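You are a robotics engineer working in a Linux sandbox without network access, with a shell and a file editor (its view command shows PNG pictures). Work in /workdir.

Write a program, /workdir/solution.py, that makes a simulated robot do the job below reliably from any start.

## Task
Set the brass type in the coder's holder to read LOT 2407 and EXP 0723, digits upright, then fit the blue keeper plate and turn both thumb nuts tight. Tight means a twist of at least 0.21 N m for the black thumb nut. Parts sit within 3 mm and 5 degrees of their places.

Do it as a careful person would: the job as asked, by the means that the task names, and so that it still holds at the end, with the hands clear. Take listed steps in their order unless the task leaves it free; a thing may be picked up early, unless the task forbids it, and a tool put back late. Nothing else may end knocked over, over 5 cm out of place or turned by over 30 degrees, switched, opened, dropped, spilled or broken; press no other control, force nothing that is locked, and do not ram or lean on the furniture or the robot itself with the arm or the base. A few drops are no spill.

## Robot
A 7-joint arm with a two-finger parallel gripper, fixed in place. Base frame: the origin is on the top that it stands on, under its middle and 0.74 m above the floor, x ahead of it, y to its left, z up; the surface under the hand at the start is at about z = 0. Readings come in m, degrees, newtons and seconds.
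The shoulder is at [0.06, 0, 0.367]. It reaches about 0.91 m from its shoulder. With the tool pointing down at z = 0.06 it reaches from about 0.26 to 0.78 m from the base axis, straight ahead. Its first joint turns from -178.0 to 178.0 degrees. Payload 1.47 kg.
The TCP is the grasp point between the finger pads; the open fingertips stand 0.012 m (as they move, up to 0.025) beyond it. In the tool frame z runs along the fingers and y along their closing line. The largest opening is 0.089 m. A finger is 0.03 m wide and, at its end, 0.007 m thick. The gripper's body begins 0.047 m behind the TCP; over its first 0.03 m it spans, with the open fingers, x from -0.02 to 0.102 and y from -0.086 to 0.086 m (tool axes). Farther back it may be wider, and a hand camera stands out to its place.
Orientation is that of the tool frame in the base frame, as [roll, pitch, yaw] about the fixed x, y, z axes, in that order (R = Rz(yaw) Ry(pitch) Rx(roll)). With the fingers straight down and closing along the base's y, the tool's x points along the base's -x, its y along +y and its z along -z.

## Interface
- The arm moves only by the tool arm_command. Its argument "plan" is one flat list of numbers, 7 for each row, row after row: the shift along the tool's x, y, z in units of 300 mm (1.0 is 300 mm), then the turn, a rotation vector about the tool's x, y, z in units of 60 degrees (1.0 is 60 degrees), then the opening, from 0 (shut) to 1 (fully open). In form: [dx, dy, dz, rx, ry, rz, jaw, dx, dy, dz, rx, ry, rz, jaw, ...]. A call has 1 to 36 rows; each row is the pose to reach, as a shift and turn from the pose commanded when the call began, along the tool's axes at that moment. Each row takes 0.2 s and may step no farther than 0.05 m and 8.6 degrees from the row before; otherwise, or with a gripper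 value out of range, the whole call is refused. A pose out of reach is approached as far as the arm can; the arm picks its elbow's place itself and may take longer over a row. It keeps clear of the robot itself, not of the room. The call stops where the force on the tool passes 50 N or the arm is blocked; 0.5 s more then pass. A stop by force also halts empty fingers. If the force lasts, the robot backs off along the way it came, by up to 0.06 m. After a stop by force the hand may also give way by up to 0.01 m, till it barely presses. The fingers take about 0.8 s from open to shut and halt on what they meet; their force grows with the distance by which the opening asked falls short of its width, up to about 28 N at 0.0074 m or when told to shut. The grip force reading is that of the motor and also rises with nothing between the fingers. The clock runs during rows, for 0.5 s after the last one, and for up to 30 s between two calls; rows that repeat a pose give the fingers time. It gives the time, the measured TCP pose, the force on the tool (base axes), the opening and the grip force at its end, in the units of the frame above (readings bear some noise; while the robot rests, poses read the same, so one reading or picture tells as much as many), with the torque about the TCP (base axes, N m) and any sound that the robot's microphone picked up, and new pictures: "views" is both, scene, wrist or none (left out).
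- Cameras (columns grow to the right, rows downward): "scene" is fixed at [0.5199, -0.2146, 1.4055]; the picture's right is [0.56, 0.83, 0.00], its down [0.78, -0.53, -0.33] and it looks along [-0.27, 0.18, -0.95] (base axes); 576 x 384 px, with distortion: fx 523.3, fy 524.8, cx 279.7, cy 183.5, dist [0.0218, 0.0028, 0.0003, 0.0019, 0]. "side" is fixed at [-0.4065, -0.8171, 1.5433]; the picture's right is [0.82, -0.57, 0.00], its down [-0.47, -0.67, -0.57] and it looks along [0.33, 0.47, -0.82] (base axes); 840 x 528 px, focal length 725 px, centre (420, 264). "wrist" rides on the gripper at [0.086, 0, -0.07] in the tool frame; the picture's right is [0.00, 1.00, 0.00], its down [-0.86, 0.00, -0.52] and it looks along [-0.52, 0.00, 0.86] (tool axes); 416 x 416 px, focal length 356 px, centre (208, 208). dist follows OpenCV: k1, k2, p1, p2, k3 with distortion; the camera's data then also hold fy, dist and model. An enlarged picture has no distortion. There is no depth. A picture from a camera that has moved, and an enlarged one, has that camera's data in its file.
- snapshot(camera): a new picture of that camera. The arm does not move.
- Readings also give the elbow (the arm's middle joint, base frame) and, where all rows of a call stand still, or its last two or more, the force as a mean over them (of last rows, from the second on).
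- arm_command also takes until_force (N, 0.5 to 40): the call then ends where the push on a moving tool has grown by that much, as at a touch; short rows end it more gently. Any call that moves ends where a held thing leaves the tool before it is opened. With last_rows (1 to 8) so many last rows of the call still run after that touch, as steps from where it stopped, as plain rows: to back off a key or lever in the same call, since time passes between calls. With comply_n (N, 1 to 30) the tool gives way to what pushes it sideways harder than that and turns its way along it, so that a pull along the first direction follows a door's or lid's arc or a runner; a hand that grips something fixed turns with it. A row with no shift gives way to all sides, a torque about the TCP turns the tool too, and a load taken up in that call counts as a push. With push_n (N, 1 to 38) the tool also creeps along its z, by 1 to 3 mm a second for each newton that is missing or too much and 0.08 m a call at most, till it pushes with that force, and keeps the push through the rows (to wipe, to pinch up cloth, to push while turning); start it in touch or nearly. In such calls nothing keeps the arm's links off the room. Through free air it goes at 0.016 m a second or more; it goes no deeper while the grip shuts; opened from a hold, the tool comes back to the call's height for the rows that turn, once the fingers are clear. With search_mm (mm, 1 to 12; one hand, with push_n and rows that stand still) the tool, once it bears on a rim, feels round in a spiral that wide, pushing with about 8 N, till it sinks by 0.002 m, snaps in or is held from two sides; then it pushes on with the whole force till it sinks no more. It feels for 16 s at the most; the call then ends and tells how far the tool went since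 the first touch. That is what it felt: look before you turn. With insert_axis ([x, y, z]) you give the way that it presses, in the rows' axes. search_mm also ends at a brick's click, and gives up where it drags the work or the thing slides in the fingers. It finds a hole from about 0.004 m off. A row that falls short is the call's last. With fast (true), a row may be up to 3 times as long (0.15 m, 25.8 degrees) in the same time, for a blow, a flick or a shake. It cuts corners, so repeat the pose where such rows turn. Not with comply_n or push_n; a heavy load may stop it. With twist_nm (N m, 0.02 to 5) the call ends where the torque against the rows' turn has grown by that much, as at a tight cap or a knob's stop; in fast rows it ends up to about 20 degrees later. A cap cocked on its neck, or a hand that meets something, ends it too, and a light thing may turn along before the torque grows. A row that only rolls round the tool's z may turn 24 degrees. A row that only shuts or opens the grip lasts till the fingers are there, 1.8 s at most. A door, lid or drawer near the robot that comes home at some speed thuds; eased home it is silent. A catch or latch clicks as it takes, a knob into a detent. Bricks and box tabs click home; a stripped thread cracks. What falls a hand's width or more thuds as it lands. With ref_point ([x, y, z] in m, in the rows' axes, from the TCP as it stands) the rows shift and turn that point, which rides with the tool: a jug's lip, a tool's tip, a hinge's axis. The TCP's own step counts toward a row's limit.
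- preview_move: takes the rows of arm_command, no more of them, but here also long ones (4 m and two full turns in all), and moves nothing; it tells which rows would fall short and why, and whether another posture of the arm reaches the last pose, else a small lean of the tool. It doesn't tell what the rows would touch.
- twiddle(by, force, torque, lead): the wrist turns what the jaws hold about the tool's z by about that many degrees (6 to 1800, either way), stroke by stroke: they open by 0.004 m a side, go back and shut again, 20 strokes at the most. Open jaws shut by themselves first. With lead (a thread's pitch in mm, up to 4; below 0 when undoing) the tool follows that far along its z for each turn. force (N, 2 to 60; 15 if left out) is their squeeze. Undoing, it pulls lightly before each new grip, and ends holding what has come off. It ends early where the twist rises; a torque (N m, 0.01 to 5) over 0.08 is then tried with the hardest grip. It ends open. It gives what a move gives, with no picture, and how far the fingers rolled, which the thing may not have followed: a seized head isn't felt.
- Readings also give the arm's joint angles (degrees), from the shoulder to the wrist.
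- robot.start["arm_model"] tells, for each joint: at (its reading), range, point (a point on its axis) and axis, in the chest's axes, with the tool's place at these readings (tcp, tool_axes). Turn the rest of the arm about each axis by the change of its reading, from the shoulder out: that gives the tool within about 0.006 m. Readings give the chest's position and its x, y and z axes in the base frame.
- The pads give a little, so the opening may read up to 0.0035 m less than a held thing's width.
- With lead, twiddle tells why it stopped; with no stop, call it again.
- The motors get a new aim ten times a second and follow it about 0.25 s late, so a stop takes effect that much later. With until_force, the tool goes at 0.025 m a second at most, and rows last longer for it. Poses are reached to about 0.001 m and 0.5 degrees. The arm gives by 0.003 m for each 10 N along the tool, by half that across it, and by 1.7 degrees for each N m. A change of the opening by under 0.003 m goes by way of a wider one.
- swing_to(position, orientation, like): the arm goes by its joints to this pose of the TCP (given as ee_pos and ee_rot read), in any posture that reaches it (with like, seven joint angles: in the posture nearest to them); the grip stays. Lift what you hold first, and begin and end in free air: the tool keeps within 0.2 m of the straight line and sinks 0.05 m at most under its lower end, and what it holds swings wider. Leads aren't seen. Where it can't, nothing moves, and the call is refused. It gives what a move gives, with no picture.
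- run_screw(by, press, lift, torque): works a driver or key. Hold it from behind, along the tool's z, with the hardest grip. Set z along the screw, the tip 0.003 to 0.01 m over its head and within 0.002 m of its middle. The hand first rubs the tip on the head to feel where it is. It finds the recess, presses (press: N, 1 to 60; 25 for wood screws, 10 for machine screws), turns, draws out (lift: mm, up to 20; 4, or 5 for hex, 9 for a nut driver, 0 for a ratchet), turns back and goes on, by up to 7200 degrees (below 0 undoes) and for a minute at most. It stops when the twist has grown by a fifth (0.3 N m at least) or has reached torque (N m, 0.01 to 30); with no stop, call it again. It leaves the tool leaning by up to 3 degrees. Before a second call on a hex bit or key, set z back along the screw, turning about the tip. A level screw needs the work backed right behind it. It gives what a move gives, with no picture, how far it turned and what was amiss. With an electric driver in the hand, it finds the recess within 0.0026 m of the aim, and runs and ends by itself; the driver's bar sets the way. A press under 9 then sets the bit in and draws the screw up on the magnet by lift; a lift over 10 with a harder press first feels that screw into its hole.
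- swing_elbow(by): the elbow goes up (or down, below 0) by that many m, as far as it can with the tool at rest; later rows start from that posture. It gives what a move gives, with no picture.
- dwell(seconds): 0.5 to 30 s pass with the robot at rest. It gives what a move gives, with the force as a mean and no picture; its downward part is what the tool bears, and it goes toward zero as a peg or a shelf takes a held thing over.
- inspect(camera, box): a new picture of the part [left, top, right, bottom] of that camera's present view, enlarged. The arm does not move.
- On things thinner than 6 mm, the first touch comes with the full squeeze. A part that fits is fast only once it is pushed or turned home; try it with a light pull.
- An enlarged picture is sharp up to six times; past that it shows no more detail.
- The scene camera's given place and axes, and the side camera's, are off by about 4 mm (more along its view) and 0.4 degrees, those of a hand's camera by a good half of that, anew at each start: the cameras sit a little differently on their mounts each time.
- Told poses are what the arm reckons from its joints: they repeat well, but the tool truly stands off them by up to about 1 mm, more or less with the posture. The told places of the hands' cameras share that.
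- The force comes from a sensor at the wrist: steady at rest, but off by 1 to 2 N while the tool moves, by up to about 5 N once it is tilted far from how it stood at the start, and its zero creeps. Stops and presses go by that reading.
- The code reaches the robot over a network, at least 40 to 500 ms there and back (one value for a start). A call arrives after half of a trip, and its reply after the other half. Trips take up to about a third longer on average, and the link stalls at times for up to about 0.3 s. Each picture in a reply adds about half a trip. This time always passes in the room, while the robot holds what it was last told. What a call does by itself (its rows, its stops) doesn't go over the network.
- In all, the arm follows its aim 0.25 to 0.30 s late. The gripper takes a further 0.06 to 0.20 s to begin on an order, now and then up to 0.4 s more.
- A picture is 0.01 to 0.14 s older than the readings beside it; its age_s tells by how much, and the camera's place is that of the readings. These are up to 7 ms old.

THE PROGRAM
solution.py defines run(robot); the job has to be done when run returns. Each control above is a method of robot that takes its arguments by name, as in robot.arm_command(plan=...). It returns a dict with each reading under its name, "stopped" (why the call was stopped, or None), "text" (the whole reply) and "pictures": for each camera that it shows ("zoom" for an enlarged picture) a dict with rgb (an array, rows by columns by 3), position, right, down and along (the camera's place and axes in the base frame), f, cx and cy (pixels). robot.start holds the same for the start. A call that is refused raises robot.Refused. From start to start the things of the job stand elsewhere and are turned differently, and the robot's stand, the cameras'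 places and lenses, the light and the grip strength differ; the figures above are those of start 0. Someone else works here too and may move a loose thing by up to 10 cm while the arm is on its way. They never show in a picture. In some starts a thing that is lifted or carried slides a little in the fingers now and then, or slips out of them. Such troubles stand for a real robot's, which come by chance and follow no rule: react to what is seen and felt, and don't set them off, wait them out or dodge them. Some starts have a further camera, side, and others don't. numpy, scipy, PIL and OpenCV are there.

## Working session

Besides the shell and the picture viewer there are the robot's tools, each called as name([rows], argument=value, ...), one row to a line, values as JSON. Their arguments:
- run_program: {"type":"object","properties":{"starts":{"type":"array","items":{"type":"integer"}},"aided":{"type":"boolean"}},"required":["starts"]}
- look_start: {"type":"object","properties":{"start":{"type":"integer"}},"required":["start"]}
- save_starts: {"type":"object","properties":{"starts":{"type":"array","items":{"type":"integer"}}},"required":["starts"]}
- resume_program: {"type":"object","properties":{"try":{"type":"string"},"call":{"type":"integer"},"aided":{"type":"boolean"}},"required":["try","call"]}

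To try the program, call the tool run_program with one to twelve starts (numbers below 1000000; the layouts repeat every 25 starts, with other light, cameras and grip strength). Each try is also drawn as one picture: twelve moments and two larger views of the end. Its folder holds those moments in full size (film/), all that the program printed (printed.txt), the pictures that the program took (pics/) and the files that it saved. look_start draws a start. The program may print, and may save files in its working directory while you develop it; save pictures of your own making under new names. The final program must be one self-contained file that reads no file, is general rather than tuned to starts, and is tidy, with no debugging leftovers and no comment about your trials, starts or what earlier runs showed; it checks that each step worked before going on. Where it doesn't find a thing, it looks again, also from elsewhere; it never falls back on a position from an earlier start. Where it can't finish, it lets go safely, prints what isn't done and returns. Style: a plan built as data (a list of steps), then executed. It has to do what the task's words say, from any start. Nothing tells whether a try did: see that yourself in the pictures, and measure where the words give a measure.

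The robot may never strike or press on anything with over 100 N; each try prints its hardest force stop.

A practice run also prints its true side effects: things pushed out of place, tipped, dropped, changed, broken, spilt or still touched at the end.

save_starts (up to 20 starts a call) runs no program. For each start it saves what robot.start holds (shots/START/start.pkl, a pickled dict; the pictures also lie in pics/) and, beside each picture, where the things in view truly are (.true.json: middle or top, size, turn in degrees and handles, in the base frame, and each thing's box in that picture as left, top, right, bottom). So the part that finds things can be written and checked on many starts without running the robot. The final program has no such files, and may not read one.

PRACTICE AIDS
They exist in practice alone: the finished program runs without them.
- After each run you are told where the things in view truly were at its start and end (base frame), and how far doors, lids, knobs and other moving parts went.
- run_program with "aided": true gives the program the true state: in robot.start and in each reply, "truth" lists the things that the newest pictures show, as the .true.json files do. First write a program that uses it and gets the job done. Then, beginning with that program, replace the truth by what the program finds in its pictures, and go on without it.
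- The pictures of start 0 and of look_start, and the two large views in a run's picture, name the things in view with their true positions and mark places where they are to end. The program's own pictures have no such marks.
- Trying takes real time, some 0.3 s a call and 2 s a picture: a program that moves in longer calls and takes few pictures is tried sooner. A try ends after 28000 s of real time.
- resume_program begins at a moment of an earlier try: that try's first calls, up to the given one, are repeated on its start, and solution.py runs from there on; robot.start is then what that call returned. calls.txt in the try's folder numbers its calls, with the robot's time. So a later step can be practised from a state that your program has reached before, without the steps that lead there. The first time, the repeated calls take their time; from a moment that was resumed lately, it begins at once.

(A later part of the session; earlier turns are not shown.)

```bash
cd /workdir; cat src/a_head.py src/b_geom.py src/c_kin.py src/d_things.py
```

```text
"""Set the type in the carton coder, fit the keeper plate and tighten both thumb nuts.

Everything is found with the wrist camera. Lengths are in metres, angles in degrees,
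and poses are 4 x 4 matrices in the base frame.
"""
import itertools
from collections import namedtuple
from functools import cached_property

import cv2
import numpy as np
from scipy import ndimage
from scipy.optimize import least_squares
from scipy.spatial.transform import Rotation


# ------------------------------------------------------------------ geometry

UP = np.array([0.0, 0.0, 1.0])


def pose(position=(0, 0, 0), rotation=np.eye(3)):
    result = np.eye(4)
    result[:3, :3], result[:3, 3] = rotation, position
    return result


def turn(axis, degrees):
    return pose(rotation=Rotation.from_euler(axis, degrees, degrees=True).as_matrix())


def shift(x=0.0, y=0.0, z=0.0):
    return pose((x, y, z))


def flat(x, y, z, yaw):
    return shift(x, y, z) @ turn("z", yaw)


def nudge(values):
    """A pose from a shift and a rotation vector in radians."""
    return pose(values[:3], Rotation.from_rotvec(values[3:6]).as_matrix())


def inverse(frame):
    return np.linalg.inv(frame)


def apply(frame, points):
    return np.asarray(points) @ frame[:3, :3].T + frame[:3, 3]


def unit(vectors):
    return vectors / np.maximum(np.linalg.norm(vectors, axis=-1, keepdims=True), 1e-12)


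def yaw_of(frame):
    return np.degrees(np.arctan2(frame[1, 0], frame[0, 0]))


def lean_of(frame):
    return np.degrees(np.arccos(np.clip(frame[2, 2], -1, 1)))


def wrap(degrees):
    return (degrees + 180) % 360 - 180


def apart(a, b):
    """Level distance between two poses."""
    return np.linalg.norm(a[:2, 3] - b[:2, 3])


def difference(a, b):
    """Distance and angle between two poses."""
    step = inverse(a) @ b
    return np.linalg.norm(step[:3, 3]), np.degrees(Rotation.from_matrix(step[:3, :3]).magnitude())


def box(x, y, z, frame=np.eye(4)):
    """A box from its spans in a frame: its pose, with the half sizes in the last row."""
    spans = np.array([x, y, z], float)
    result = frame @ pose(spans.mean(1))
    result[3, :3] = np.abs(spans[:, 1] - spans[:, 0]) / 2
    return result


def moved(frame, boxes):
    result = np.array(boxes, float)
    result[..., :3, :] = frame[:3, :3] @ result[..., :3, :]
    result[..., :3, 3] += frame[:3, 3]
    return result


def post(radius, z, x=0.0, y=0.0):
    """An upright cylinder, as four crossed boxes."""
    return [box((-0.96 * radius, 0.96 * radius), (-0.4 * radius, 0.4 * radius), z, flat(x, y, 0, yaw))
            for yaw in (0, 45, 90, 135)]


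def corners(boxes):
    signs = np.array(list(itertools.product((-1, 1), repeat=3)))
    local = signs * boxes[..., None, 3, :3]
    return local @ np.swapaxes(boxes[..., :3, :3], -1, -2) + boxes[..., None, :3, 3]


def point_gaps(points, boxes):
    """Distance of every point from every box."""
    local = np.einsum("pbi,bij->pbj", points[:, None] - boxes[:, :3, 3], boxes[:, :3, :3])
    return np.linalg.norm(np.maximum(np.abs(local) - boxes[:, 3, :3], 0), axis=-1)


def box_gap(first, second, enough=0.05):
    """Smallest gap between two sets of boxes, by separating axes; below 0 they overlap."""
    reach = np.linalg.norm(first[:, 3, :3], axis=1)
    i, j = np.nonzero(point_gaps(first[:, :3, 3], second) - reach[:, None] < enough)
    if not len(i):
        return enough
    a, b = first[i], second[j]
    along_a, along_b = np.swapaxes(a[:, :3, :3], 1, 2), np.swapaxes(b[:, :3, :3], 1, 2)
    crossed = np.cross(along_a[:, :, None], along_b[:, None]).reshape(-1, 9, 3)
    axes = unit(np.concatenate([along_a, along_b, crossed], axis=1))
    gaps = np.abs(np.einsum("nki,ni->nk", axes, a[:, :3, 3] - b[:, :3, 3]))
    for part in (a, b):
        gaps -= np.einsum("nkj,nj->nk", np.abs(axes @ part[:, :3, :3]), part[:, 3, :3])
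    gaps[np.linalg.norm(axes, axis=2) < 0.5] = -np.inf
    return min(enough, gaps.max(1).min())



def ray_depths(origin, rays, boxes):
    """How far each ray goes, in its own lengths, till it meets one of the boxes."""
    start = np.einsum("bi,bij->bj", origin - boxes[:, :3, 3], boxes[:, :3, :3])[:, None]
    slowness = 1 / (rays @ boxes[:, :3, :3] + 1e-12)
    middle, spread = -start * slowness, boxes[:, None, 3, :3] * np.abs(slowness)
    enter, leave = (middle - spread).max(2), (middle + spread).min(2)
    return np.where((enter < leave) & (enter > 0), enter, np.inf).min(0, initial=np.inf)


def grown(boxes, by):
    result = np.array(boxes, float)
    result[..., 3, :3] += by
    return result

# ------------------------------------------------------------------ the robot's shape

FULL_OPENING = 0.089
FINGER_HALF_WIDTH = 0.015
STAND = np.array([box((-0.142, 0.142), (-0.137, 0.217), (0.068, 0.101)),
                  box((-0.135, -0.07), (0.135, 0.2), (0.1, 1.4))] + post(0.117, (0.0, 0.07)))
COLUMN = np.array(post(0.065, (0.1, 0.42), x=0.06))


def fingertip(opening):
    """How far the fingertips stand beyond the TCP; the fingers swing on 55 mm links."""
    return np.sqrt(0.055 ** 2 - (opening / 2 - 0.009) ** 2) - 0.0301


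def hand_boxes(opening):
    """The gripper and its camera in the tool frame; the first two boxes are the fingertips."""
    tip, half, wide = fingertip(opening), opening / 2, FINGER_HALF_WIDTH
    sides = [((-wide, wide), (half, half + 0.0068), (tip - 0.018, tip)),
             ((-wide, wide), (half, half + 0.012), (tip - 0.04, tip - 0.018)),
             ((-0.017, 0.017), (half, half + 0.024), (tip - 0.055, tip - 0.037)),
             ((-0.017, 0.017), (0.0, 0.053 + 0.38 * opening), (-0.1, tip - 0.054))]
    fingers = [box(x, np.multiply(y, side), z) for x, y, z in sides for side in (-1, 1)]
    return np.array(fingers + [box((-0.024, 0.024), (-0.052, 0.052), (-0.09, -0.05)),
                               box((-0.04, 0.04), (-0.058, 0.058), (-0.175, -0.085)),
                               box((-0.058, -0.03), (-0.02, 0.02), (-0.125, -0.082)),
                               box((0.03, 0.1), (-0.006, 0.006), (-0.125, -0.08)),
                               box((0.072, 0.11), (-0.015, 0.015), (-0.102, -0.06))])


class Kinematics:
    """The arm's joints, from the model that the robot gives at the start."""

    def __init__(self, start):
        model, chest = start["arm_model"], np.array(start["chest position"])
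        self.points = np.array(model["point"]) + chest
        self.axes = unit(np.array(model["axis"]))
        self.given = np.array(model["at"])
        self.low, self.high = np.array(model["range"]).T
        self.tool = pose(np.array(model["tcp"]) + chest,
                         Rotation.from_matrix(np.array(model["tool_axes"]).T).as_matrix())
        self.crosses = np.cross(np.eye(3)[None], self.axes[:, None])
        self.hub, self.shoulder = self.points[0, :2], self.points[1]

    def forward(self, joints):
        """Tool poses, joint points and joint axes for rows of joint angles."""
        angles = np.radians(np.atleast_2d(joints) - self.given)[..., None, None]
        frame = np.tile(np.eye(4), (len(angles), 1, 1))
        step, points, axes = frame.copy(), [], []
        for i, cross in enumerate(self.crosses):
            points.append(frame[:, :3, :3] @ self.points[i] + frame[:, :3, 3])
            axes.append(frame[:, :3, :3] @ self.axes[i])
            step[:, :3, :3] = np.eye(3) + np.sin(angles[:, i]) * cross + (1 - np.cos(angles[:, i])) * (cross @ cross)
            step[:, :3, 3] = self.points[i] - step[:, :3, :3] @ self.points[i]
            frame = frame @ step
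        return frame @ self.tool, np.stack(points, 1), np.stack(axes, 1)

    def solve(self, targets, seeds, rounds=15, stiff=None):
        """Joint angles for the targets near the seeds, and which of them are good.

        stiff names, for each seed, a joint that is to move as little as it can.
        """
        joints = np.array(seeds, float)
        give = np.ones_like(joints)
        if stiff is not None:
            give[np.arange(len(joints)), stiff] = 0.002
        for _ in range(rounds):
            tools, points, axes = self.forward(joints)
            twist = Rotation.from_matrix(targets[..., :3, :3] @ np.swapaxes(tools[:, :3, :3], 1, 2)).as_rotvec()
            error = np.hstack([targets[..., :3, 3] - tools[:, :3, 3], 0.3 * twist])
            slopes = np.concatenate([np.cross(axes, tools[:, None, :3, 3] - points), 0.3 * axes], axis=2)
            eased = slopes * give[..., None]
            normal = np.swapaxes(slopes, 1, 2) @ eased + (2e-5 + 0.05 * (error ** 2).sum(1))[:, None, None] * np.eye(6)
            step = (eased @ np.linalg.solve(normal, error[..., None]))[..., 0]
            joints += np.degrees(step / np.maximum(1, np.abs(step).max(1, keepdims=True) / 0.4))
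            joints[:, 1::2] = np.clip(joints[:, 1::2], [self.low[1] + 4, 32, self.low[5] + 8], self.high[1::2] - 5)
        joints[:, ::2] = wrap(joints[:, ::2])
        inside = (joints[:, ::2] > self.low[::2] + 5) & (joints[:, ::2] < self.high[::2] - 5)
        return joints, (np.linalg.norm(error, axis=1) < 3e-4) & inside.all(1)

    def postures(self, targets):
        """For each target, the postures with the elbow up that reach it, the plainest first.

        Close to its own base the arm can only work with the wrist turned aside or over.
        """
        targets = np.asarray(targets)
        shapes = [(2, [0, 15, swivel, 120, 0, 40, 0]) for swivel in (0, 20, -20)]
        shapes += [(4, [0, 20, -side * swivel, 150, -side * wrist, -15, 0])
                   for swivel, wrist in ((40, 140), (20, 110)) for side in (1, -1)]
        stiff, seeds = (np.array(part * len(targets)) for part in zip(*shapes))
        seeds, goals = seeds.astype(float), np.repeat(targets, len(shapes), axis=0)
        wrists = goals[:, :2, 3] - 0.2 * goals[:, :2, 2] - self.hub
        seeds[:, 0] = np.degrees(np.arctan2(wrists[:, 1], wrists[:, 0])) - 0.7 * seeds[:, 2]
        roll = np.swapaxes(self.forward(seeds)[0][:, :3, :3], 1, 2) @ goals[:, :3, :3]
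        seeds[:, 6] = np.degrees(np.arctan2(roll[:, 1, 0] - roll[:, 0, 1], roll[:, 0, 0] + roll[:, 1, 1]))
        joints, good = self.solve(goals, seeds, 25, stiff)
        good &= (np.abs(joints[:, 0]) < 135) & (np.abs(joints[:, 2]) < 115) & (joints[:, 1] > -40)
        good &= (stiff == 2) | (np.linalg.norm(wrists, axis=1) < 0.3)
        return [group[ok] for group, ok in zip(joints.reshape(len(targets), -1, 7), good.reshape(len(targets), -1))]

    def balls(self, joints):
        """Tool poses, and balls (middles, radii) round the elbow, the forearm and the wrist."""
        tools, points, axes = self.forward(joints)
        elbow, wrist, across, hand = points[:, 3], points[:, 5], axes[:, 5], tools[:, :3, 2]
        flange = tools[:, :3, 3] - 0.15 * hand
        middles = [points[:, 2] - 0.13 * axes[:, 2], points[:, 2], elbow, wrist - 0.27 * axes[:, 4],
                   wrist - 0.18 * axes[:, 4] - 0.02 * across, wrist - 0.08 * axes[:, 4] - 0.065 * across, wrist - 0.05 * across,
                   wrist, flange - 0.1 * hand, flange - 0.05 * hand]
        radii = np.array([0.07, 0.085, 0.115, 0.085, 0.065, 0.06, 0.06, 0.06, 0.06, 0.052])
        return tools, np.stack(middles, 1), radii


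# ------------------------------------------------------------------ the things of the job
# Each thing's frame lies in the middle of its underside, with x along the text.

WORK_RADIUS = 1.05
BLOCK_TOP, POCKET_FLOOR, POCKET_PITCH, ROW_OFFSET = 0.030, 0.014, 0.018, 0.024
STUD_OFFSET, STUD_TOP, THREAD_PITCH_MM = 0.072, 0.0445, 1.25
TYPE_HEIGHT, PLATE_THICKNESS, NUT_HEIGHT = 0.036, 0.006, 0.020
SHEET = turn("x", 63)
POCKETS = [shift((place - 1.5) * POCKET_PITCH, side * ROW_OFFSET, POCKET_FLOOR)
           for side in (1, -1) for place in range(4)]
BENCH = np.array([box((-2, 2), (-2, 2), (-0.5, 0))])

SHAPES = {
    "type": [box((-0.007, 0.007), (-0.01, 0.01), (0, 0.016)),
             box((-0.007, 0.007), (-0.007, 0.007), (0.016, TYPE_HEIGHT))],
    "nut": post(0.015, (0.006, NUT_HEIGHT)) + post(0.009, (0, 0.006)),
    "plate": [box((-0.088, 0.088), (-0.04, 0.04), (0, PLATE_THICKNESS)),
              box((-0.024, 0.024), (-0.006, 0.006), (PLATE_THICKNESS, 0.04))],
    "holder": [box((-0.14, 0.14), (-0.065, 0.065), (0, 0.006)), box((-0.09, 0.09), (-0.042, 0.042), (0, BLOCK_TOP))]
    + [box((-0.004, 0.004), (-0.004, 0.004), (0, STUD_TOP), shift(x)) for x in (-STUD_OFFSET, STUD_OFFSET)]
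    + [box((-0.006, 0.006), (-0.006, 0.006), (0, 0.012), shift(x, y)) for x in (-0.13, 0.13) for y in (-0.055, 0.055)],
    "tray": [box((-0.108, 0.108), (-0.088, 0.088), (0, 0.004))]
    + [box((-0.108, 0.108), (0.081, 0.088), (0, 0.014), turn("z", yaw)) for yaw in (0, 180)]
    + [box((0.101, 0.108), (-0.088, 0.088), (0, 0.014), turn("z", yaw)) for yaw in (0, 180)],
    "leaflet": [box((-0.213, 0.213), (0, 0.313), (-0.12, 0.002), SHEET)],
    "wall": [box((-2, 2), (0.385, 0.7), (0, 2))],
    "clutter": [box((-0.022, 0.022), (-0.022, 0.022), (0, TYPE_HEIGHT))],
}
RESTS = {"type": [np.eye(4), turn("y", 90), turn("x", 96)], "nut": [np.eye(4), turn("x", 180), turn("y", 90)]}
SAME_WAYS = {"type": [np.eye(4)], "plate": [np.eye(4), turn("z", 180)],
             "nut": [turn("z", yaw) for yaw in range(0, 360, 20)]}


class Thing:
    def __init__(self, kind, frame, digit=None):
        self.kind, self.frame, self.digit = kind, frame, digit
        self.placed = False

    @property
    def boxes(self):
        return moved(self.frame, SHAPES[self.kind])

    @property
    def middle(self):
        return corners(self.boxes).mean((0, 1))


Grasp = namedtuple("Grasp", "tool width final cost")


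def grasps(kind, faces, acrosses, depths, final_tilts):
    """Ways to pinch a thing, best first. Only those marked final may put it into its place.

    Each pair of faces is given by its yaw, its distance, its spans and the height to aim at.
    """
    result = []
    sides = (0, 180) if len(SAME_WAYS[kind]) == 1 else (0,)
    for (yaw, width, x, z, height), side, tilt, across, depth in itertools.product(
            faces, sides, range(-140, 141, 10), acrosses, depths):
        face = turn("z", yaw + side)
        tool = face @ shift(z=height) @ turn("x", 180) @ turn("y", tilt) @ shift(-across, 0, depth - fingertip(width))
        points = [(a, 0, b) for a in np.linspace(*x, 9) for b in np.linspace(*z, 9)]
        local = apply(inverse(tool) @ face, points)
        covered = np.mean((np.abs(local[:, 0]) < FINGER_HALF_WIDTH) & (local[:, 2] < fingertip(width)))
        final = yaw == 0 and final_tilts[0] <= tilt <= final_tilts[1]
        if covered >= 0.4 and box_gap(moved(tool, hand_boxes(width + 0.003)), np.array(SHAPES[kind])) > 0.001:
            result.append(Grasp(tool, width, final, abs(tilt) / 40 + (tilt < 0) / 4 + abs(yaw) / 200 - covered))
    return sorted(result, key=lambda grasp: grasp.cost)


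GRASPS = {
    "type": grasps("type", [(yaw, 0.014, (-0.007, 0.007), (0.018, 0.036), 0.028) for yaw in (0, 90)],
                   (-0.0075, 0, 0.0075), (0.007, 0.004, 0.001), (-10, 30)),
    "plate": grasps("plate", [(0, 0.012, (-0.015, 0.015), (0.02, 0.04), 0.03),
                              (90, 0.048, (-0.006, 0.006), (0.02, 0.04), 0.03)], (0,), (0.007, 0.003, 0.0), (-20, 40)),
    "nut": grasps("nut", [(0, 0.03, (-0.003, 0.003), (0.007, 0.019), 0.013)], (0,), (0.005, 0.002, 0.0), (0, 0)),
}
```

```bash
cd /workdir; cat src/e_picture.py src/f_patterns.py src/g_small.py
```

```text
# ------------------------------------------------------------------ pictures

class Picture:
    """A picture of the wrist camera, with the boxes that stood in its way."""

    def __init__(self, data, tool, mount, screens):
        self.rgb = data["rgb"].astype(np.float32)
        self.focal, self.middle = data["f"], np.array([data["cx"], data["cy"]])
        self.size = np.array(self.rgb.shape[1::-1])
        self.tool, self.mount, self.screens = tool, mount, screens

    @property
    def frame(self):
        return self.tool @ self.mount

    @property
    def eye(self):
        return self.frame[:3, 3]

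    @cached_property
    def grey(self):
        return self.rgb.mean(2)

    @cached_property
    def white(self):
        """The blue channel, in which paper stands out from brass and ink."""
        return self.rgb[..., 2].copy()

    @cached_property
    def blue(self):
        red, _, blue = cv2.split(self.rgb)
        return (blue - red) / (blue + red + 20)

    @cached_property
    def red(self):
        red, green, blue = cv2.split(cv2.GaussianBlur(self.rgb, (0, 0), 0.8))
        return (red - green - np.maximum(green - blue, 0)) / (red + 15)

    @cached_property
    def clear(self):
        """Which pixels nothing hides."""
        pixels = 4 * np.indices(self.size[::-1] // 4)[::-1].reshape(2, -1).T + 2
        free = np.isinf(ray_depths(self.eye, self.rays(pixels), grown(self.screens, 0.003)))
        free = ndimage.binary_erosion(free.reshape(self.size[::-1] // 4), border_value=1)
        return cv2.resize(free.astype(np.uint8), tuple(self.size), interpolation=cv2.INTER_NEAREST) > 0

    def project(self, points):
        local = apply(inverse(self.frame), points)
        return self.middle + self.focal * local[..., :2] / np.maximum(local[..., 2:], 1e-3)

    def rays(self, pixels):
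        slopes = (pixels - self.middle) / self.focal
        return np.concatenate([slopes, np.ones_like(slopes[..., :1])], axis=-1) @ self.frame[:3, :3].T

    def on_plane(self, pixels, point, normal=UP):
        rays = self.rays(np.asarray(pixels, float))
        return self.eye + rays * ((point - self.eye) @ normal / (rays @ normal))[..., None]

    def scale(self, point):
        """Pixels per metre at a point."""
        return self.focal / ((point - self.eye) @ self.frame[:3, 2])

    def shows(self, points, border=0.0, also=()):
        points = np.atleast_2d(points)
        pixels = self.project(points)
        screens = np.concatenate([self.screens, np.reshape(also, (-1, 4, 4))])
        inside = ((pixels > border) & (pixels < self.size - border)).all(1)
        return inside & (ray_depths(self.eye, points - self.eye, screens) > 0.995)


def sample(image, pixels):
    """Values of an image at rows of pixels; outside it they are not numbers."""
    places = np.clip(pixels - 0.5, -9, 9999).astype(np.float32)
    return np.vstack([cv2.remap(image, places[i:i + 30000], None, cv2.INTER_LINEAR, borderValue=np.nan)
                      for i in range(0, len(places), 30000)])


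def blurred(image, sigma):
    return cv2.GaussianBlur(image, (0, 0), sigma)


def likeness(rows, wanted):
    """Correlation of each row with the wanted values, and the share of the row that is known."""
    known = np.isfinite(rows)
    count = known.sum(1) + 1e-9
    rows = np.where(known, rows, 0)
    mean, wanted_mean = rows.sum(1) / count, known @ wanted / count
    spread = ((rows ** 2).sum(1) / count - mean ** 2) * (known @ wanted ** 2 / count - wanted_mean ** 2)
    return (rows @ wanted / count - mean * wanted_mean) / np.sqrt(np.maximum(spread, 1e-9)), count / len(wanted)


def blobs(mask):
    """The pixels of each connected patch of a mask."""
    labels, _ = ndimage.label(mask, np.ones((3, 3)))
    return [np.stack(where[::-1], 1) + 0.5 for where in ndimage.value_indices(labels, ignore_value=0).values()]


# ------------------------------------------------------------------ fitting edges

def rectangle(x, y, z, width, length, rise, count=6):
    """Edge points with their normals; the picture rises outward (1) or inward (-1) there."""
    spread = np.linspace(-0.36, 0.36, count)
    return np.array([row for side in (-1, 1) for t in spread for row in
                     ((x + side * width / 2, y + t * length, z, side * rise, 0, 0),
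                      (x + t * width, y + side * length / 2, z, 0, side * rise, 0))])


def circle(x, y, z, radius, rise, count=24):
    return np.array([(x + radius * np.cos(a), y + radius * np.sin(a), z, rise * np.cos(a), rise * np.sin(a), 0)
                     for a in np.linspace(0, 2 * np.pi, count, endpoint=False)])


def trace(picture, image, edges, frame, reach, hiding):
    """Where the edges show: which of them were found, their pixels and the ways across them."""
    points, normals = apply(frame, edges[:, :3]), edges[:, 3:] @ frame[:3, :3].T
    pixels = picture.project(points)
    across = unit(picture.project(points + 1e-4 * np.cross(normals, frame[:3, 2])) - pixels)[:, ::-1] * (1, -1)
    span = ((picture.project(points + reach * normals) - pixels) * across).sum(1)
    step = across * (np.sign(span) * np.maximum(np.abs(span), 2.5) / 12)[:, None]
    profile = sample(image, pixels[:, None] + np.arange(-16, 17)[:, None] * step[:, None])
    slope = ndimage.gaussian_filter1d(profile, 1.0, axis=1, order=1)[:, 3:-3]
    seen = np.isfinite(slope).all(1) & picture.shows(points, also=hiding)
    slope = np.nan_to_num(slope)
    peak = np.clip(slope.argmax(1), 1, 25)
    before, top, after = (slope[np.arange(len(peak)), peak + k] for k in (-1, 0, 1))
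    offset = peak - 13 + np.clip(0.5 * (before - after) / (before - 2 * top + after - 1e-9), -1, 1)
    found = seen & (top >= np.maximum(before, after)) & (top > 0)
    if found.any():
        found &= top > 0.2 * np.median(top[found])
    return found, pixels + offset[:, None] * step, across, seen


def fit_edges(pictures, feature, edges, frame, leeway, reaches, hiding=(), mount_leeway=()):
    """The pose that lays the edges on the pictures, and the share of them that agree with it.

    leeway is the doubt about the first guess, along and about its axes. With mount_leeway
    the camera's place on the hand is fitted too.
    """
    images = [blurred(getattr(picture, feature), 0.8) for picture in pictures]
    mounts = [picture.mount for picture in pictures]
    doubt = np.concatenate([leeway, mount_leeway]).reshape(-1, 6) * np.repeat([1, np.pi / 180], 3)

    def placed(values):
        steps = values.reshape(-1, 6) * doubt
        if len(steps) > 1:
            for picture, mount in zip(pictures, mounts):
                picture.mount = mount @ nudge(steps[1])
        return frame @ nudge(steps[0])

    def misses(values):
        points = apply(placed(values), edges[:, :3])
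        return np.concatenate([((picture.project(points) - pixels) * across).sum(1)[found]
                               for picture, (found, pixels, across, _) in zip(pictures, traces)])

    values = np.zeros(doubt.size)
    for reach in reaches:
        current = placed(values)
        traces = [trace(picture, image, edges, current, reach, hiding) for picture, image in zip(pictures, images)]
        slack = max(0.7, 0.25 * reach * max(picture.scale(current[:3, 3]) for picture in pictures))
        weight = slack * np.sqrt(30 / len(edges))
        values = least_squares(lambda v: np.append(weight * np.arcsinh(misses(v) / slack), v), values, max_nfev=15).x
    agreeing = (np.abs(misses(values)) < 1.5 * slack).sum()
    return placed(values), agreeing / max(sum(seen.sum() for *_, seen in traces), len(edges) / 4)

# ------------------------------------------------------------------ finding the large things

Pattern = namedtuple("Pattern", "feature points values anchor yaws")


def pattern(feature, area, ground, patches, anchor, yaws, frame):
    """Points spread evenly over an area, each with the value of the last patch that covers it."""
    count = 610
    spread = np.stack([(np.arange(count) * 377 % count + 0.5) / count, (np.arange(count) + 0.5) / count], 1)
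    low, high = np.array(area).T
    points = low + spread * (high - low)
    values = np.full(count, float(ground))
    for x, y, value in patches:
        values[(points[:, 0] > x[0]) & (points[:, 0] < x[1]) & (points[:, 1] > y[0]) & (points[:, 1] < y[1])] = value
    order = np.random.default_rng(0).permutation(count)
    points = apply(frame, np.pad(points, ((0, 0), (0, 1))))
    return Pattern(feature, points[order], values[order], apply(frame, (*anchor, 0)), np.arange(0, yaws, 10))


HOLDER_PATTERN = pattern("grey", ((-0.1, 0.1), (-0.05, 0.05)), 1.0,
                         [((-0.09, 0.09), (-0.042, 0.042), 0.65), ((-0.035, 0.035), (0.0135, 0.0345), 0.15),
                          ((-0.035, 0.035), (-0.0345, -0.0135), 0.15)], (0, ROW_OFFSET), 360, shift(z=BLOCK_TOP))
PLATE_PATTERN = pattern("blue", ((-0.1, 0.1), (-0.052, 0.052)), 0.0,
                        [((-0.088, 0.088), (-0.04, 0.04), 1.0), ((-0.035, 0.035), (0.0165, 0.0315), 0.3),
                         ((-0.035, 0.035), (-0.0315, -0.0165), 0.3)], (0, 0), 180, shift(z=PLATE_THICKNESS))
TRAY_PATTERN = pattern("blue", ((-0.13, 0.13), (-0.11, 0.11)), 0.0,
                       [((-0.1075, 0.1075), (-0.0875, 0.0875), 1.0)], (0, 0), 180, shift(z=0.012))
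LEAFLET_PATTERN = pattern("blue", ((-0.12, 0.205), (0.02, 0.24)), 0.0,
                          [((0.055, 0.195), (0.034, 0.1), 0.25), ((0.081, 0.168), (0.047, 0.089), 1.0),
                           ((-0.064, -0.024), (0.072, 0.101), 0.8), ((-0.024, 0.014), (0.064, 0.094), 0.8),
                           ((0.124, 0.174), (0.2, 0.221), 1.0)], (0.125, 0.068), 360, SHEET)


def dark_mask(picture):
    return (picture.grey < 0.45 * np.median(picture.grey[picture.clear])) & picture.clear


def blue_mask(picture):
    return (picture.blue > np.percentile(picture.blue[picture.clear], 25) + 0.2) & picture.clear


def pattern_scores(picture, image, shape, places, count):
    """How well the pattern matches with its anchor at each place (x, y, yaw)."""
    x, y, z = (shape.points[:count] - shape.anchor * (1, 1, 0)).T
    cos, sin = np.cos(np.radians(places[:, 2:])), np.sin(np.radians(places[:, 2:]))
    points = np.stack(np.broadcast_arrays(places[:, :1] + cos * x - sin * y, places[:, 1:2] + sin * x + cos * y, z), -1)
    match, share = likeness(sample(image, picture.project(points)), shape.values[:count])
    return np.where(share > 0.55, match * share ** 0.25, -1)


def locate(pictures, shape, level=0.0, plausible=lambda frame: True):
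    """The best place of a pattern in the pictures: how well it matches, its pose, and the picture."""
    shape = shape._replace(points=shape.points + level * UP, anchor=shape.anchor + level * UP)
    steps = np.array(list(itertools.product((-1, 0, 1), repeat=3))) * (0.004, 0.004, 3.0)
    best = (-1.0, None, None)
    for picture in pictures:
        mask = dark_mask(picture) if shape.feature == "grey" else blue_mask(picture)
        spots = picture.on_plane(np.argwhere(mask)[:, ::-1] + 0.5, shape.anchor)[:, :2]
        spots = np.unique(np.round(spots[np.linalg.norm(spots, axis=1) < WORK_RADIUS] / 0.01), axis=0) * 0.01
        if not len(spots):
            continue
        feature = getattr(picture, shape.feature)
        rough, sharp = (np.where(picture.clear, blurred(feature, s), np.nan).astype(np.float32) for s in (2.0, 0.8))
        places = np.column_stack([np.repeat(spots, len(shape.yaws), 0), np.tile(shape.yaws, len(spots))])
        scores = pattern_scores(picture, rough, shape, places, 60)
        places = places[np.argsort(-scores)[:400]]
        for place in places[np.argsort(-pattern_scores(picture, rough, shape, places, None))[:4]]:
            for size in (1, 1, 1, 0.5, 0.5, 0.5, 0.25, 0.25, 0.12):
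                scores = pattern_scores(picture, sharp, shape, place + size * steps, None)
                place = place + size * steps[scores.argmax()]
            frame = flat(*place[:2], level, place[2]) @ shift(*-shape.anchor[:2])
            if scores.max() > best[0] and plausible(frame):
                best = (scores.max(), frame, picture)
    return best

# ------------------------------------------------------------------ reading and measuring

FONT = """
    ......... ......... ......... ......... ......... ...+..... ......... ......... ......... .........
    ..+###+.. ....##... ..+###+.. ..####+.. ...####.. .+#####.. ..+###+.. .+#####.. ..+###+.. ...+##...
    ..#####.. ..+###... ..#####.. .+#####.. ...####.. .+#####.. ..#####.. .+#####+. ..#####.. ..#####..
    .+##.##.. ..+###... .+##.##+. .+##.##.. ...####.. .+#+..... .+##.##+. ....+##.. .+##.##.. ..##+##+.
    .+#+.##+. ....##... .+##.##+. ..+..##.. ..+#+##.. .+##++... .+#+.+#+. ....+##.. .+#+.##.. .+##.+#+.
    .+#+.##+. ....##... .+#+.##+. ....+##.. ..##+##.. .+#####.. .+#+..... ....##+.. .+##.##.. .+##.+#+.
    .+#+.##+. ....##... .....##.. ....##+.. ..#+.##.. .+##+##.. .+####+.. ....##... ..#####.. .+##.##+.
    .+#+.##+. ....##... ....+##.. ....###.. ..#+.##.. ..++.##+. .+#####.. ...+##... ..#####.. ..#####+.
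    .+#+.##+. ....##... ...+##... .....##.. .+#..##.. .....##+. .+##.##+. ...##+... .+##.##+. ..+####+.
    .+#+.##+. ....##... ...##+... .+#+.##+. .##++##.. .+#+.##+. .+#+.##+. ...##.... .+#+.##+. .....+#+.
    .+##.##+. ....##... ..+##.... .+#+.##.. .######+. .+#+.##+. .+#+.##+. ..+##.... .+#+.##+. .+#+.+#+.
    .+##+##.. ....##... ..##+.... .+##+##.. .+#####+. .+##+##.. .+##+##.. ..+##.... .+##+##+. .+##.##+.
    ..#####.. ....##... .+#####+. ..#####.. .....##.. .+#####.. ..#####.. ..##+.... ..#####.. ..#####..
    ...##+... ....##... .+#####+. ..+###... .....##.. ..+###... ...##+... ..##+.... ..+###... ..+###+..
    ......... ......... ......... ......... ......... ......... ......... ......... ......... .........
"""
GLYPHS = np.array([".+#".index(c) for c in "".join(FONT.split())], float).reshape(15, 10, 9).swapaxes(0, 1)
GLYPH_POINTS = np.array([((column - 4) * 0.0007, 0.00529 - row * 0.00062, 0)
                         for row in range(15) for column in range(9)])
LABEL_SIDE, BAR_OFFSET = 0.012, 0.00494
LABEL_EDGES = np.vstack([rectangle(0, 0, 0, LABEL_SIDE, LABEL_SIDE, -1, 10),
                         rectangle(0, -BAR_OFFSET, 0, 0.0087, 0.0012, 1, 4)[1::2]])
POCKET_EDGES = np.vstack([rectangle(*pocket[:2, 3], BLOCK_TOP, 0.0152, 0.0212, 1, 4) for pocket in POCKETS])
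PLATE_EDGES = np.vstack([rectangle(0, 0, PLATE_THICKNESS, 0.176, 0.08, -1, 20)]
                        + [rectangle(0, y, PLATE_THICKNESS, 0.07, 0.0155, 1) for y in (-ROW_OFFSET, ROW_OFFSET)]
                        + [circle(x, 0, PLATE_THICKNESS, 0.00475, 1, 10) for x in (-STUD_OFFSET, STUD_OFFSET)])
NUT_HOLE_EDGES = circle(0, 0, NUT_HEIGHT, 0.00435, 1, 32)
NUT_RIM_EDGES = circle(0, 0, NUT_HEIGHT, 0.01375, 1, 64)


def digit_match(picture, label):
    """The digit that a label at this pose shows, and how well it matches."""
    grids = np.array([GLYPH_POINTS * size + (x, y, 0) for size in (0.95, 1.0)
                      for x, y in itertools.product((-0.00025, 0, 0.00025), repeat=2)])
    ink = -sample(picture.white, picture.project(apply(label, grids))).astype(float)
    if np.isnan(ink).any():
        return None, -1.0
    matches = np.array([likeness(ink, glyph.ravel())[0].max() for glyph in GLYPHS])
    return str(matches.argmax()), matches.max()


def read_labels(picture, point, normals, leeway):
    """Type whose top label shows, near a plane through the point: (digit, pose) for each.

    The red bar under a digit gives the label's place and its way up.
    """
    found = []
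    for bar in blobs(picture.red > 0.2):
        guesses = []
        for normal in normals if len(bar) >= 10 else ():
            spread = picture.on_plane(bar, point, normal)
            middle = spread.mean(0)
            sizes, axes = np.linalg.svd(spread - middle, full_matrices=False)[1:]
            if 0.006 < sizes[0] * np.sqrt(12 / len(bar)) < 0.012 and sizes[1] < 0.45 * sizes[0]:
                guesses += [pose(middle, np.column_stack([along, np.cross(normal, along), normal])) @ shift(y=BAR_OFFSET)
                            for along in (axes[0], -axes[0])]
        for guess in sorted(guesses, key=lambda label: -digit_match(picture, label)[1])[:2]:
            label, share = fit_edges([picture], "white", LABEL_EDGES, guess, leeway, (0.0008, 0.0005, 0.0003))
            digit, match = digit_match(picture, label)
            if share > 0.75 and match > 0.83:
                found.append((digit, label @ shift(z=-TYPE_HEIGHT)))
                break
    return found


def turned_away(picture, edges, frame):
    """Which edges have the wall below them turned away from the camera."""
    outward = edges[:, 3:] @ frame[:3, :3].T
    return (unit(apply(frame, edges[:, :3]) - picture.eye) * outward).sum(1)


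def fit_plate(picture, frame, leeway, reaches):
    """The plate's blue outline runs along its lower edge wherever a wall shows."""
    edges = PLATE_EDGES.copy()
    edges[turned_away(picture, edges, frame) > 0, 2] = 0
    return fit_edges([picture], "blue", edges, frame, leeway, reaches, moved(frame, grown(SHAPES["plate"][1:], 0.001)))


def fit_nut(picture, frame, leeway):
    """A nut's pose from its hole and the far side of its rim."""
    tries = [shift(x, y) for x, y in itertools.product(np.arange(-0.01, 0.0105, 0.001), repeat=2)]
    rings = np.vstack([circle(0, 0, NUT_HEIGHT, radius, 1, 12)[:, :3] for radius in (0.002, 0.0033, 0.0056, 0.008)])
    values = sample(blurred(picture.grey, 2), picture.project(np.array([apply(frame @ t, rings) for t in tries])))
    frame = frame @ tries[likeness(values, np.repeat([0.0, 1.0], 24))[0].argmax()]
    frame, _ = fit_edges([picture], "grey", NUT_HOLE_EDGES, frame, leeway, (0.0015, 0.0006))
    edges = np.vstack([NUT_HOLE_EDGES, NUT_RIM_EDGES[turned_away(picture, NUT_RIM_EDGES, frame) > 0.55]])
    return fit_edges([picture], "grey", edges, frame, leeway, (0.001, 0.0005, 0.0003))


def brass_mask(picture):
    """Pixels that are warmer than their surroundings and than the bench."""
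    blue = blurred(picture.blue, 0.8)
    width = int(0.03 * picture.scale(picture.on_plane(picture.size / 2, 0 * UP))) | 1
    around = cv2.morphologyEx(blue, cv2.MORPH_CLOSE, np.ones((width, width), np.uint8))
    return (blue < around - 0.1) & picture.clear


def spots(picture, kind):
    """Places in a picture where there may be a piece of type or a nut."""
    if kind == "type":
        mask = brass_mask(picture)
        warm = blurred(picture.blue, 0.6) < np.percentile(picture.blue[picture.clear], 20) - 0.05
        mask = ndimage.binary_propagation(mask & warm, mask=mask)
    else:
        mask = ndimage.binary_opening(dark_mask(picture) & ~blue_mask(picture), np.ones((3, 3)))
    least, most = (0.00003, 0.003) if kind == "type" else (0.00025, 0.002)
    places = [(picture.on_plane(blob.mean(0), 0.018 * UP), len(blob)) for blob in blobs(mask)]
    return [place for place, area in places if least < area / picture.scale(place) ** 2 < most]


def resting(kind, rest, place, level):
    """The pose of a thing that rests on a level, with its middle at a place (x, y, yaw)."""
    points = corners(moved(rest, SHAPES[kind])).reshape(-1, 3)
    middle = (points.min(0) + points.max(0)) / 2
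    return flat(*place[:2], level - points[:, 2].min(), place[2]) @ shift(*-middle[:2]) @ rest


def fit_outline(picture, kind, near, level):
    """How a piece of type or a nut lies, from its outline alone, and how well that fits."""
    mask = ndimage.binary_fill_holes(ndimage.binary_closing(brass_mask(picture), iterations=2)) \
        if kind == "type" else dark_mask(picture)
    centre, radius = picture.project(near), 0.03 * picture.scale(near)
    patches = [blob for blob in blobs(mask) if np.linalg.norm(blob.mean(0) - centre) < radius]
    if not patches:
        return None, 0.0
    centre = max(patches, key=len).mean(0)
    pixels = centre + radius * np.stack(np.meshgrid(*[np.linspace(-1, 1, 48)] * 2), -1).reshape(-1, 2)
    seen = np.nan_to_num(sample(blurred(mask.astype(np.float32), radius / 48), pixels[None])[0])
    rays = picture.rays(pixels)

    def overlap(rest, place):
        boxes = moved(resting(kind, rest, place, level), SHAPES[kind])
        body, bright = (boxes, boxes[:0]) if kind == "type" else (boxes[:4], boxes[4:])
        drawn = ray_depths(picture.eye, rays, body) < ray_depths(picture.eye, rays, bright)
        return seen[drawn].sum() / np.maximum(seen, drawn).sum()

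    start = picture.on_plane(centre, (level + 0.012) * UP)[:2]
    steps = np.vstack([np.zeros(3), np.eye(3), -np.eye(3)]) * (0.002, 0.002, 8)
    results = []
    for rest in RESTS[kind]:
        places = sorted((np.append(start, yaw) for yaw in range(0, 360, 20)), key=lambda p: -overlap(rest, p))
        for place in places[:3]:
            for size in (1, 1, 1, 0.5, 0.5, 0.5, 0.25, 0.25, 0.25):
                place = max(place + size * steps, key=lambda p: overlap(rest, p))
            results.append((resting(kind, rest, place, level), overlap(rest, place)))
    return max(results, key=lambda result: result[1])
```

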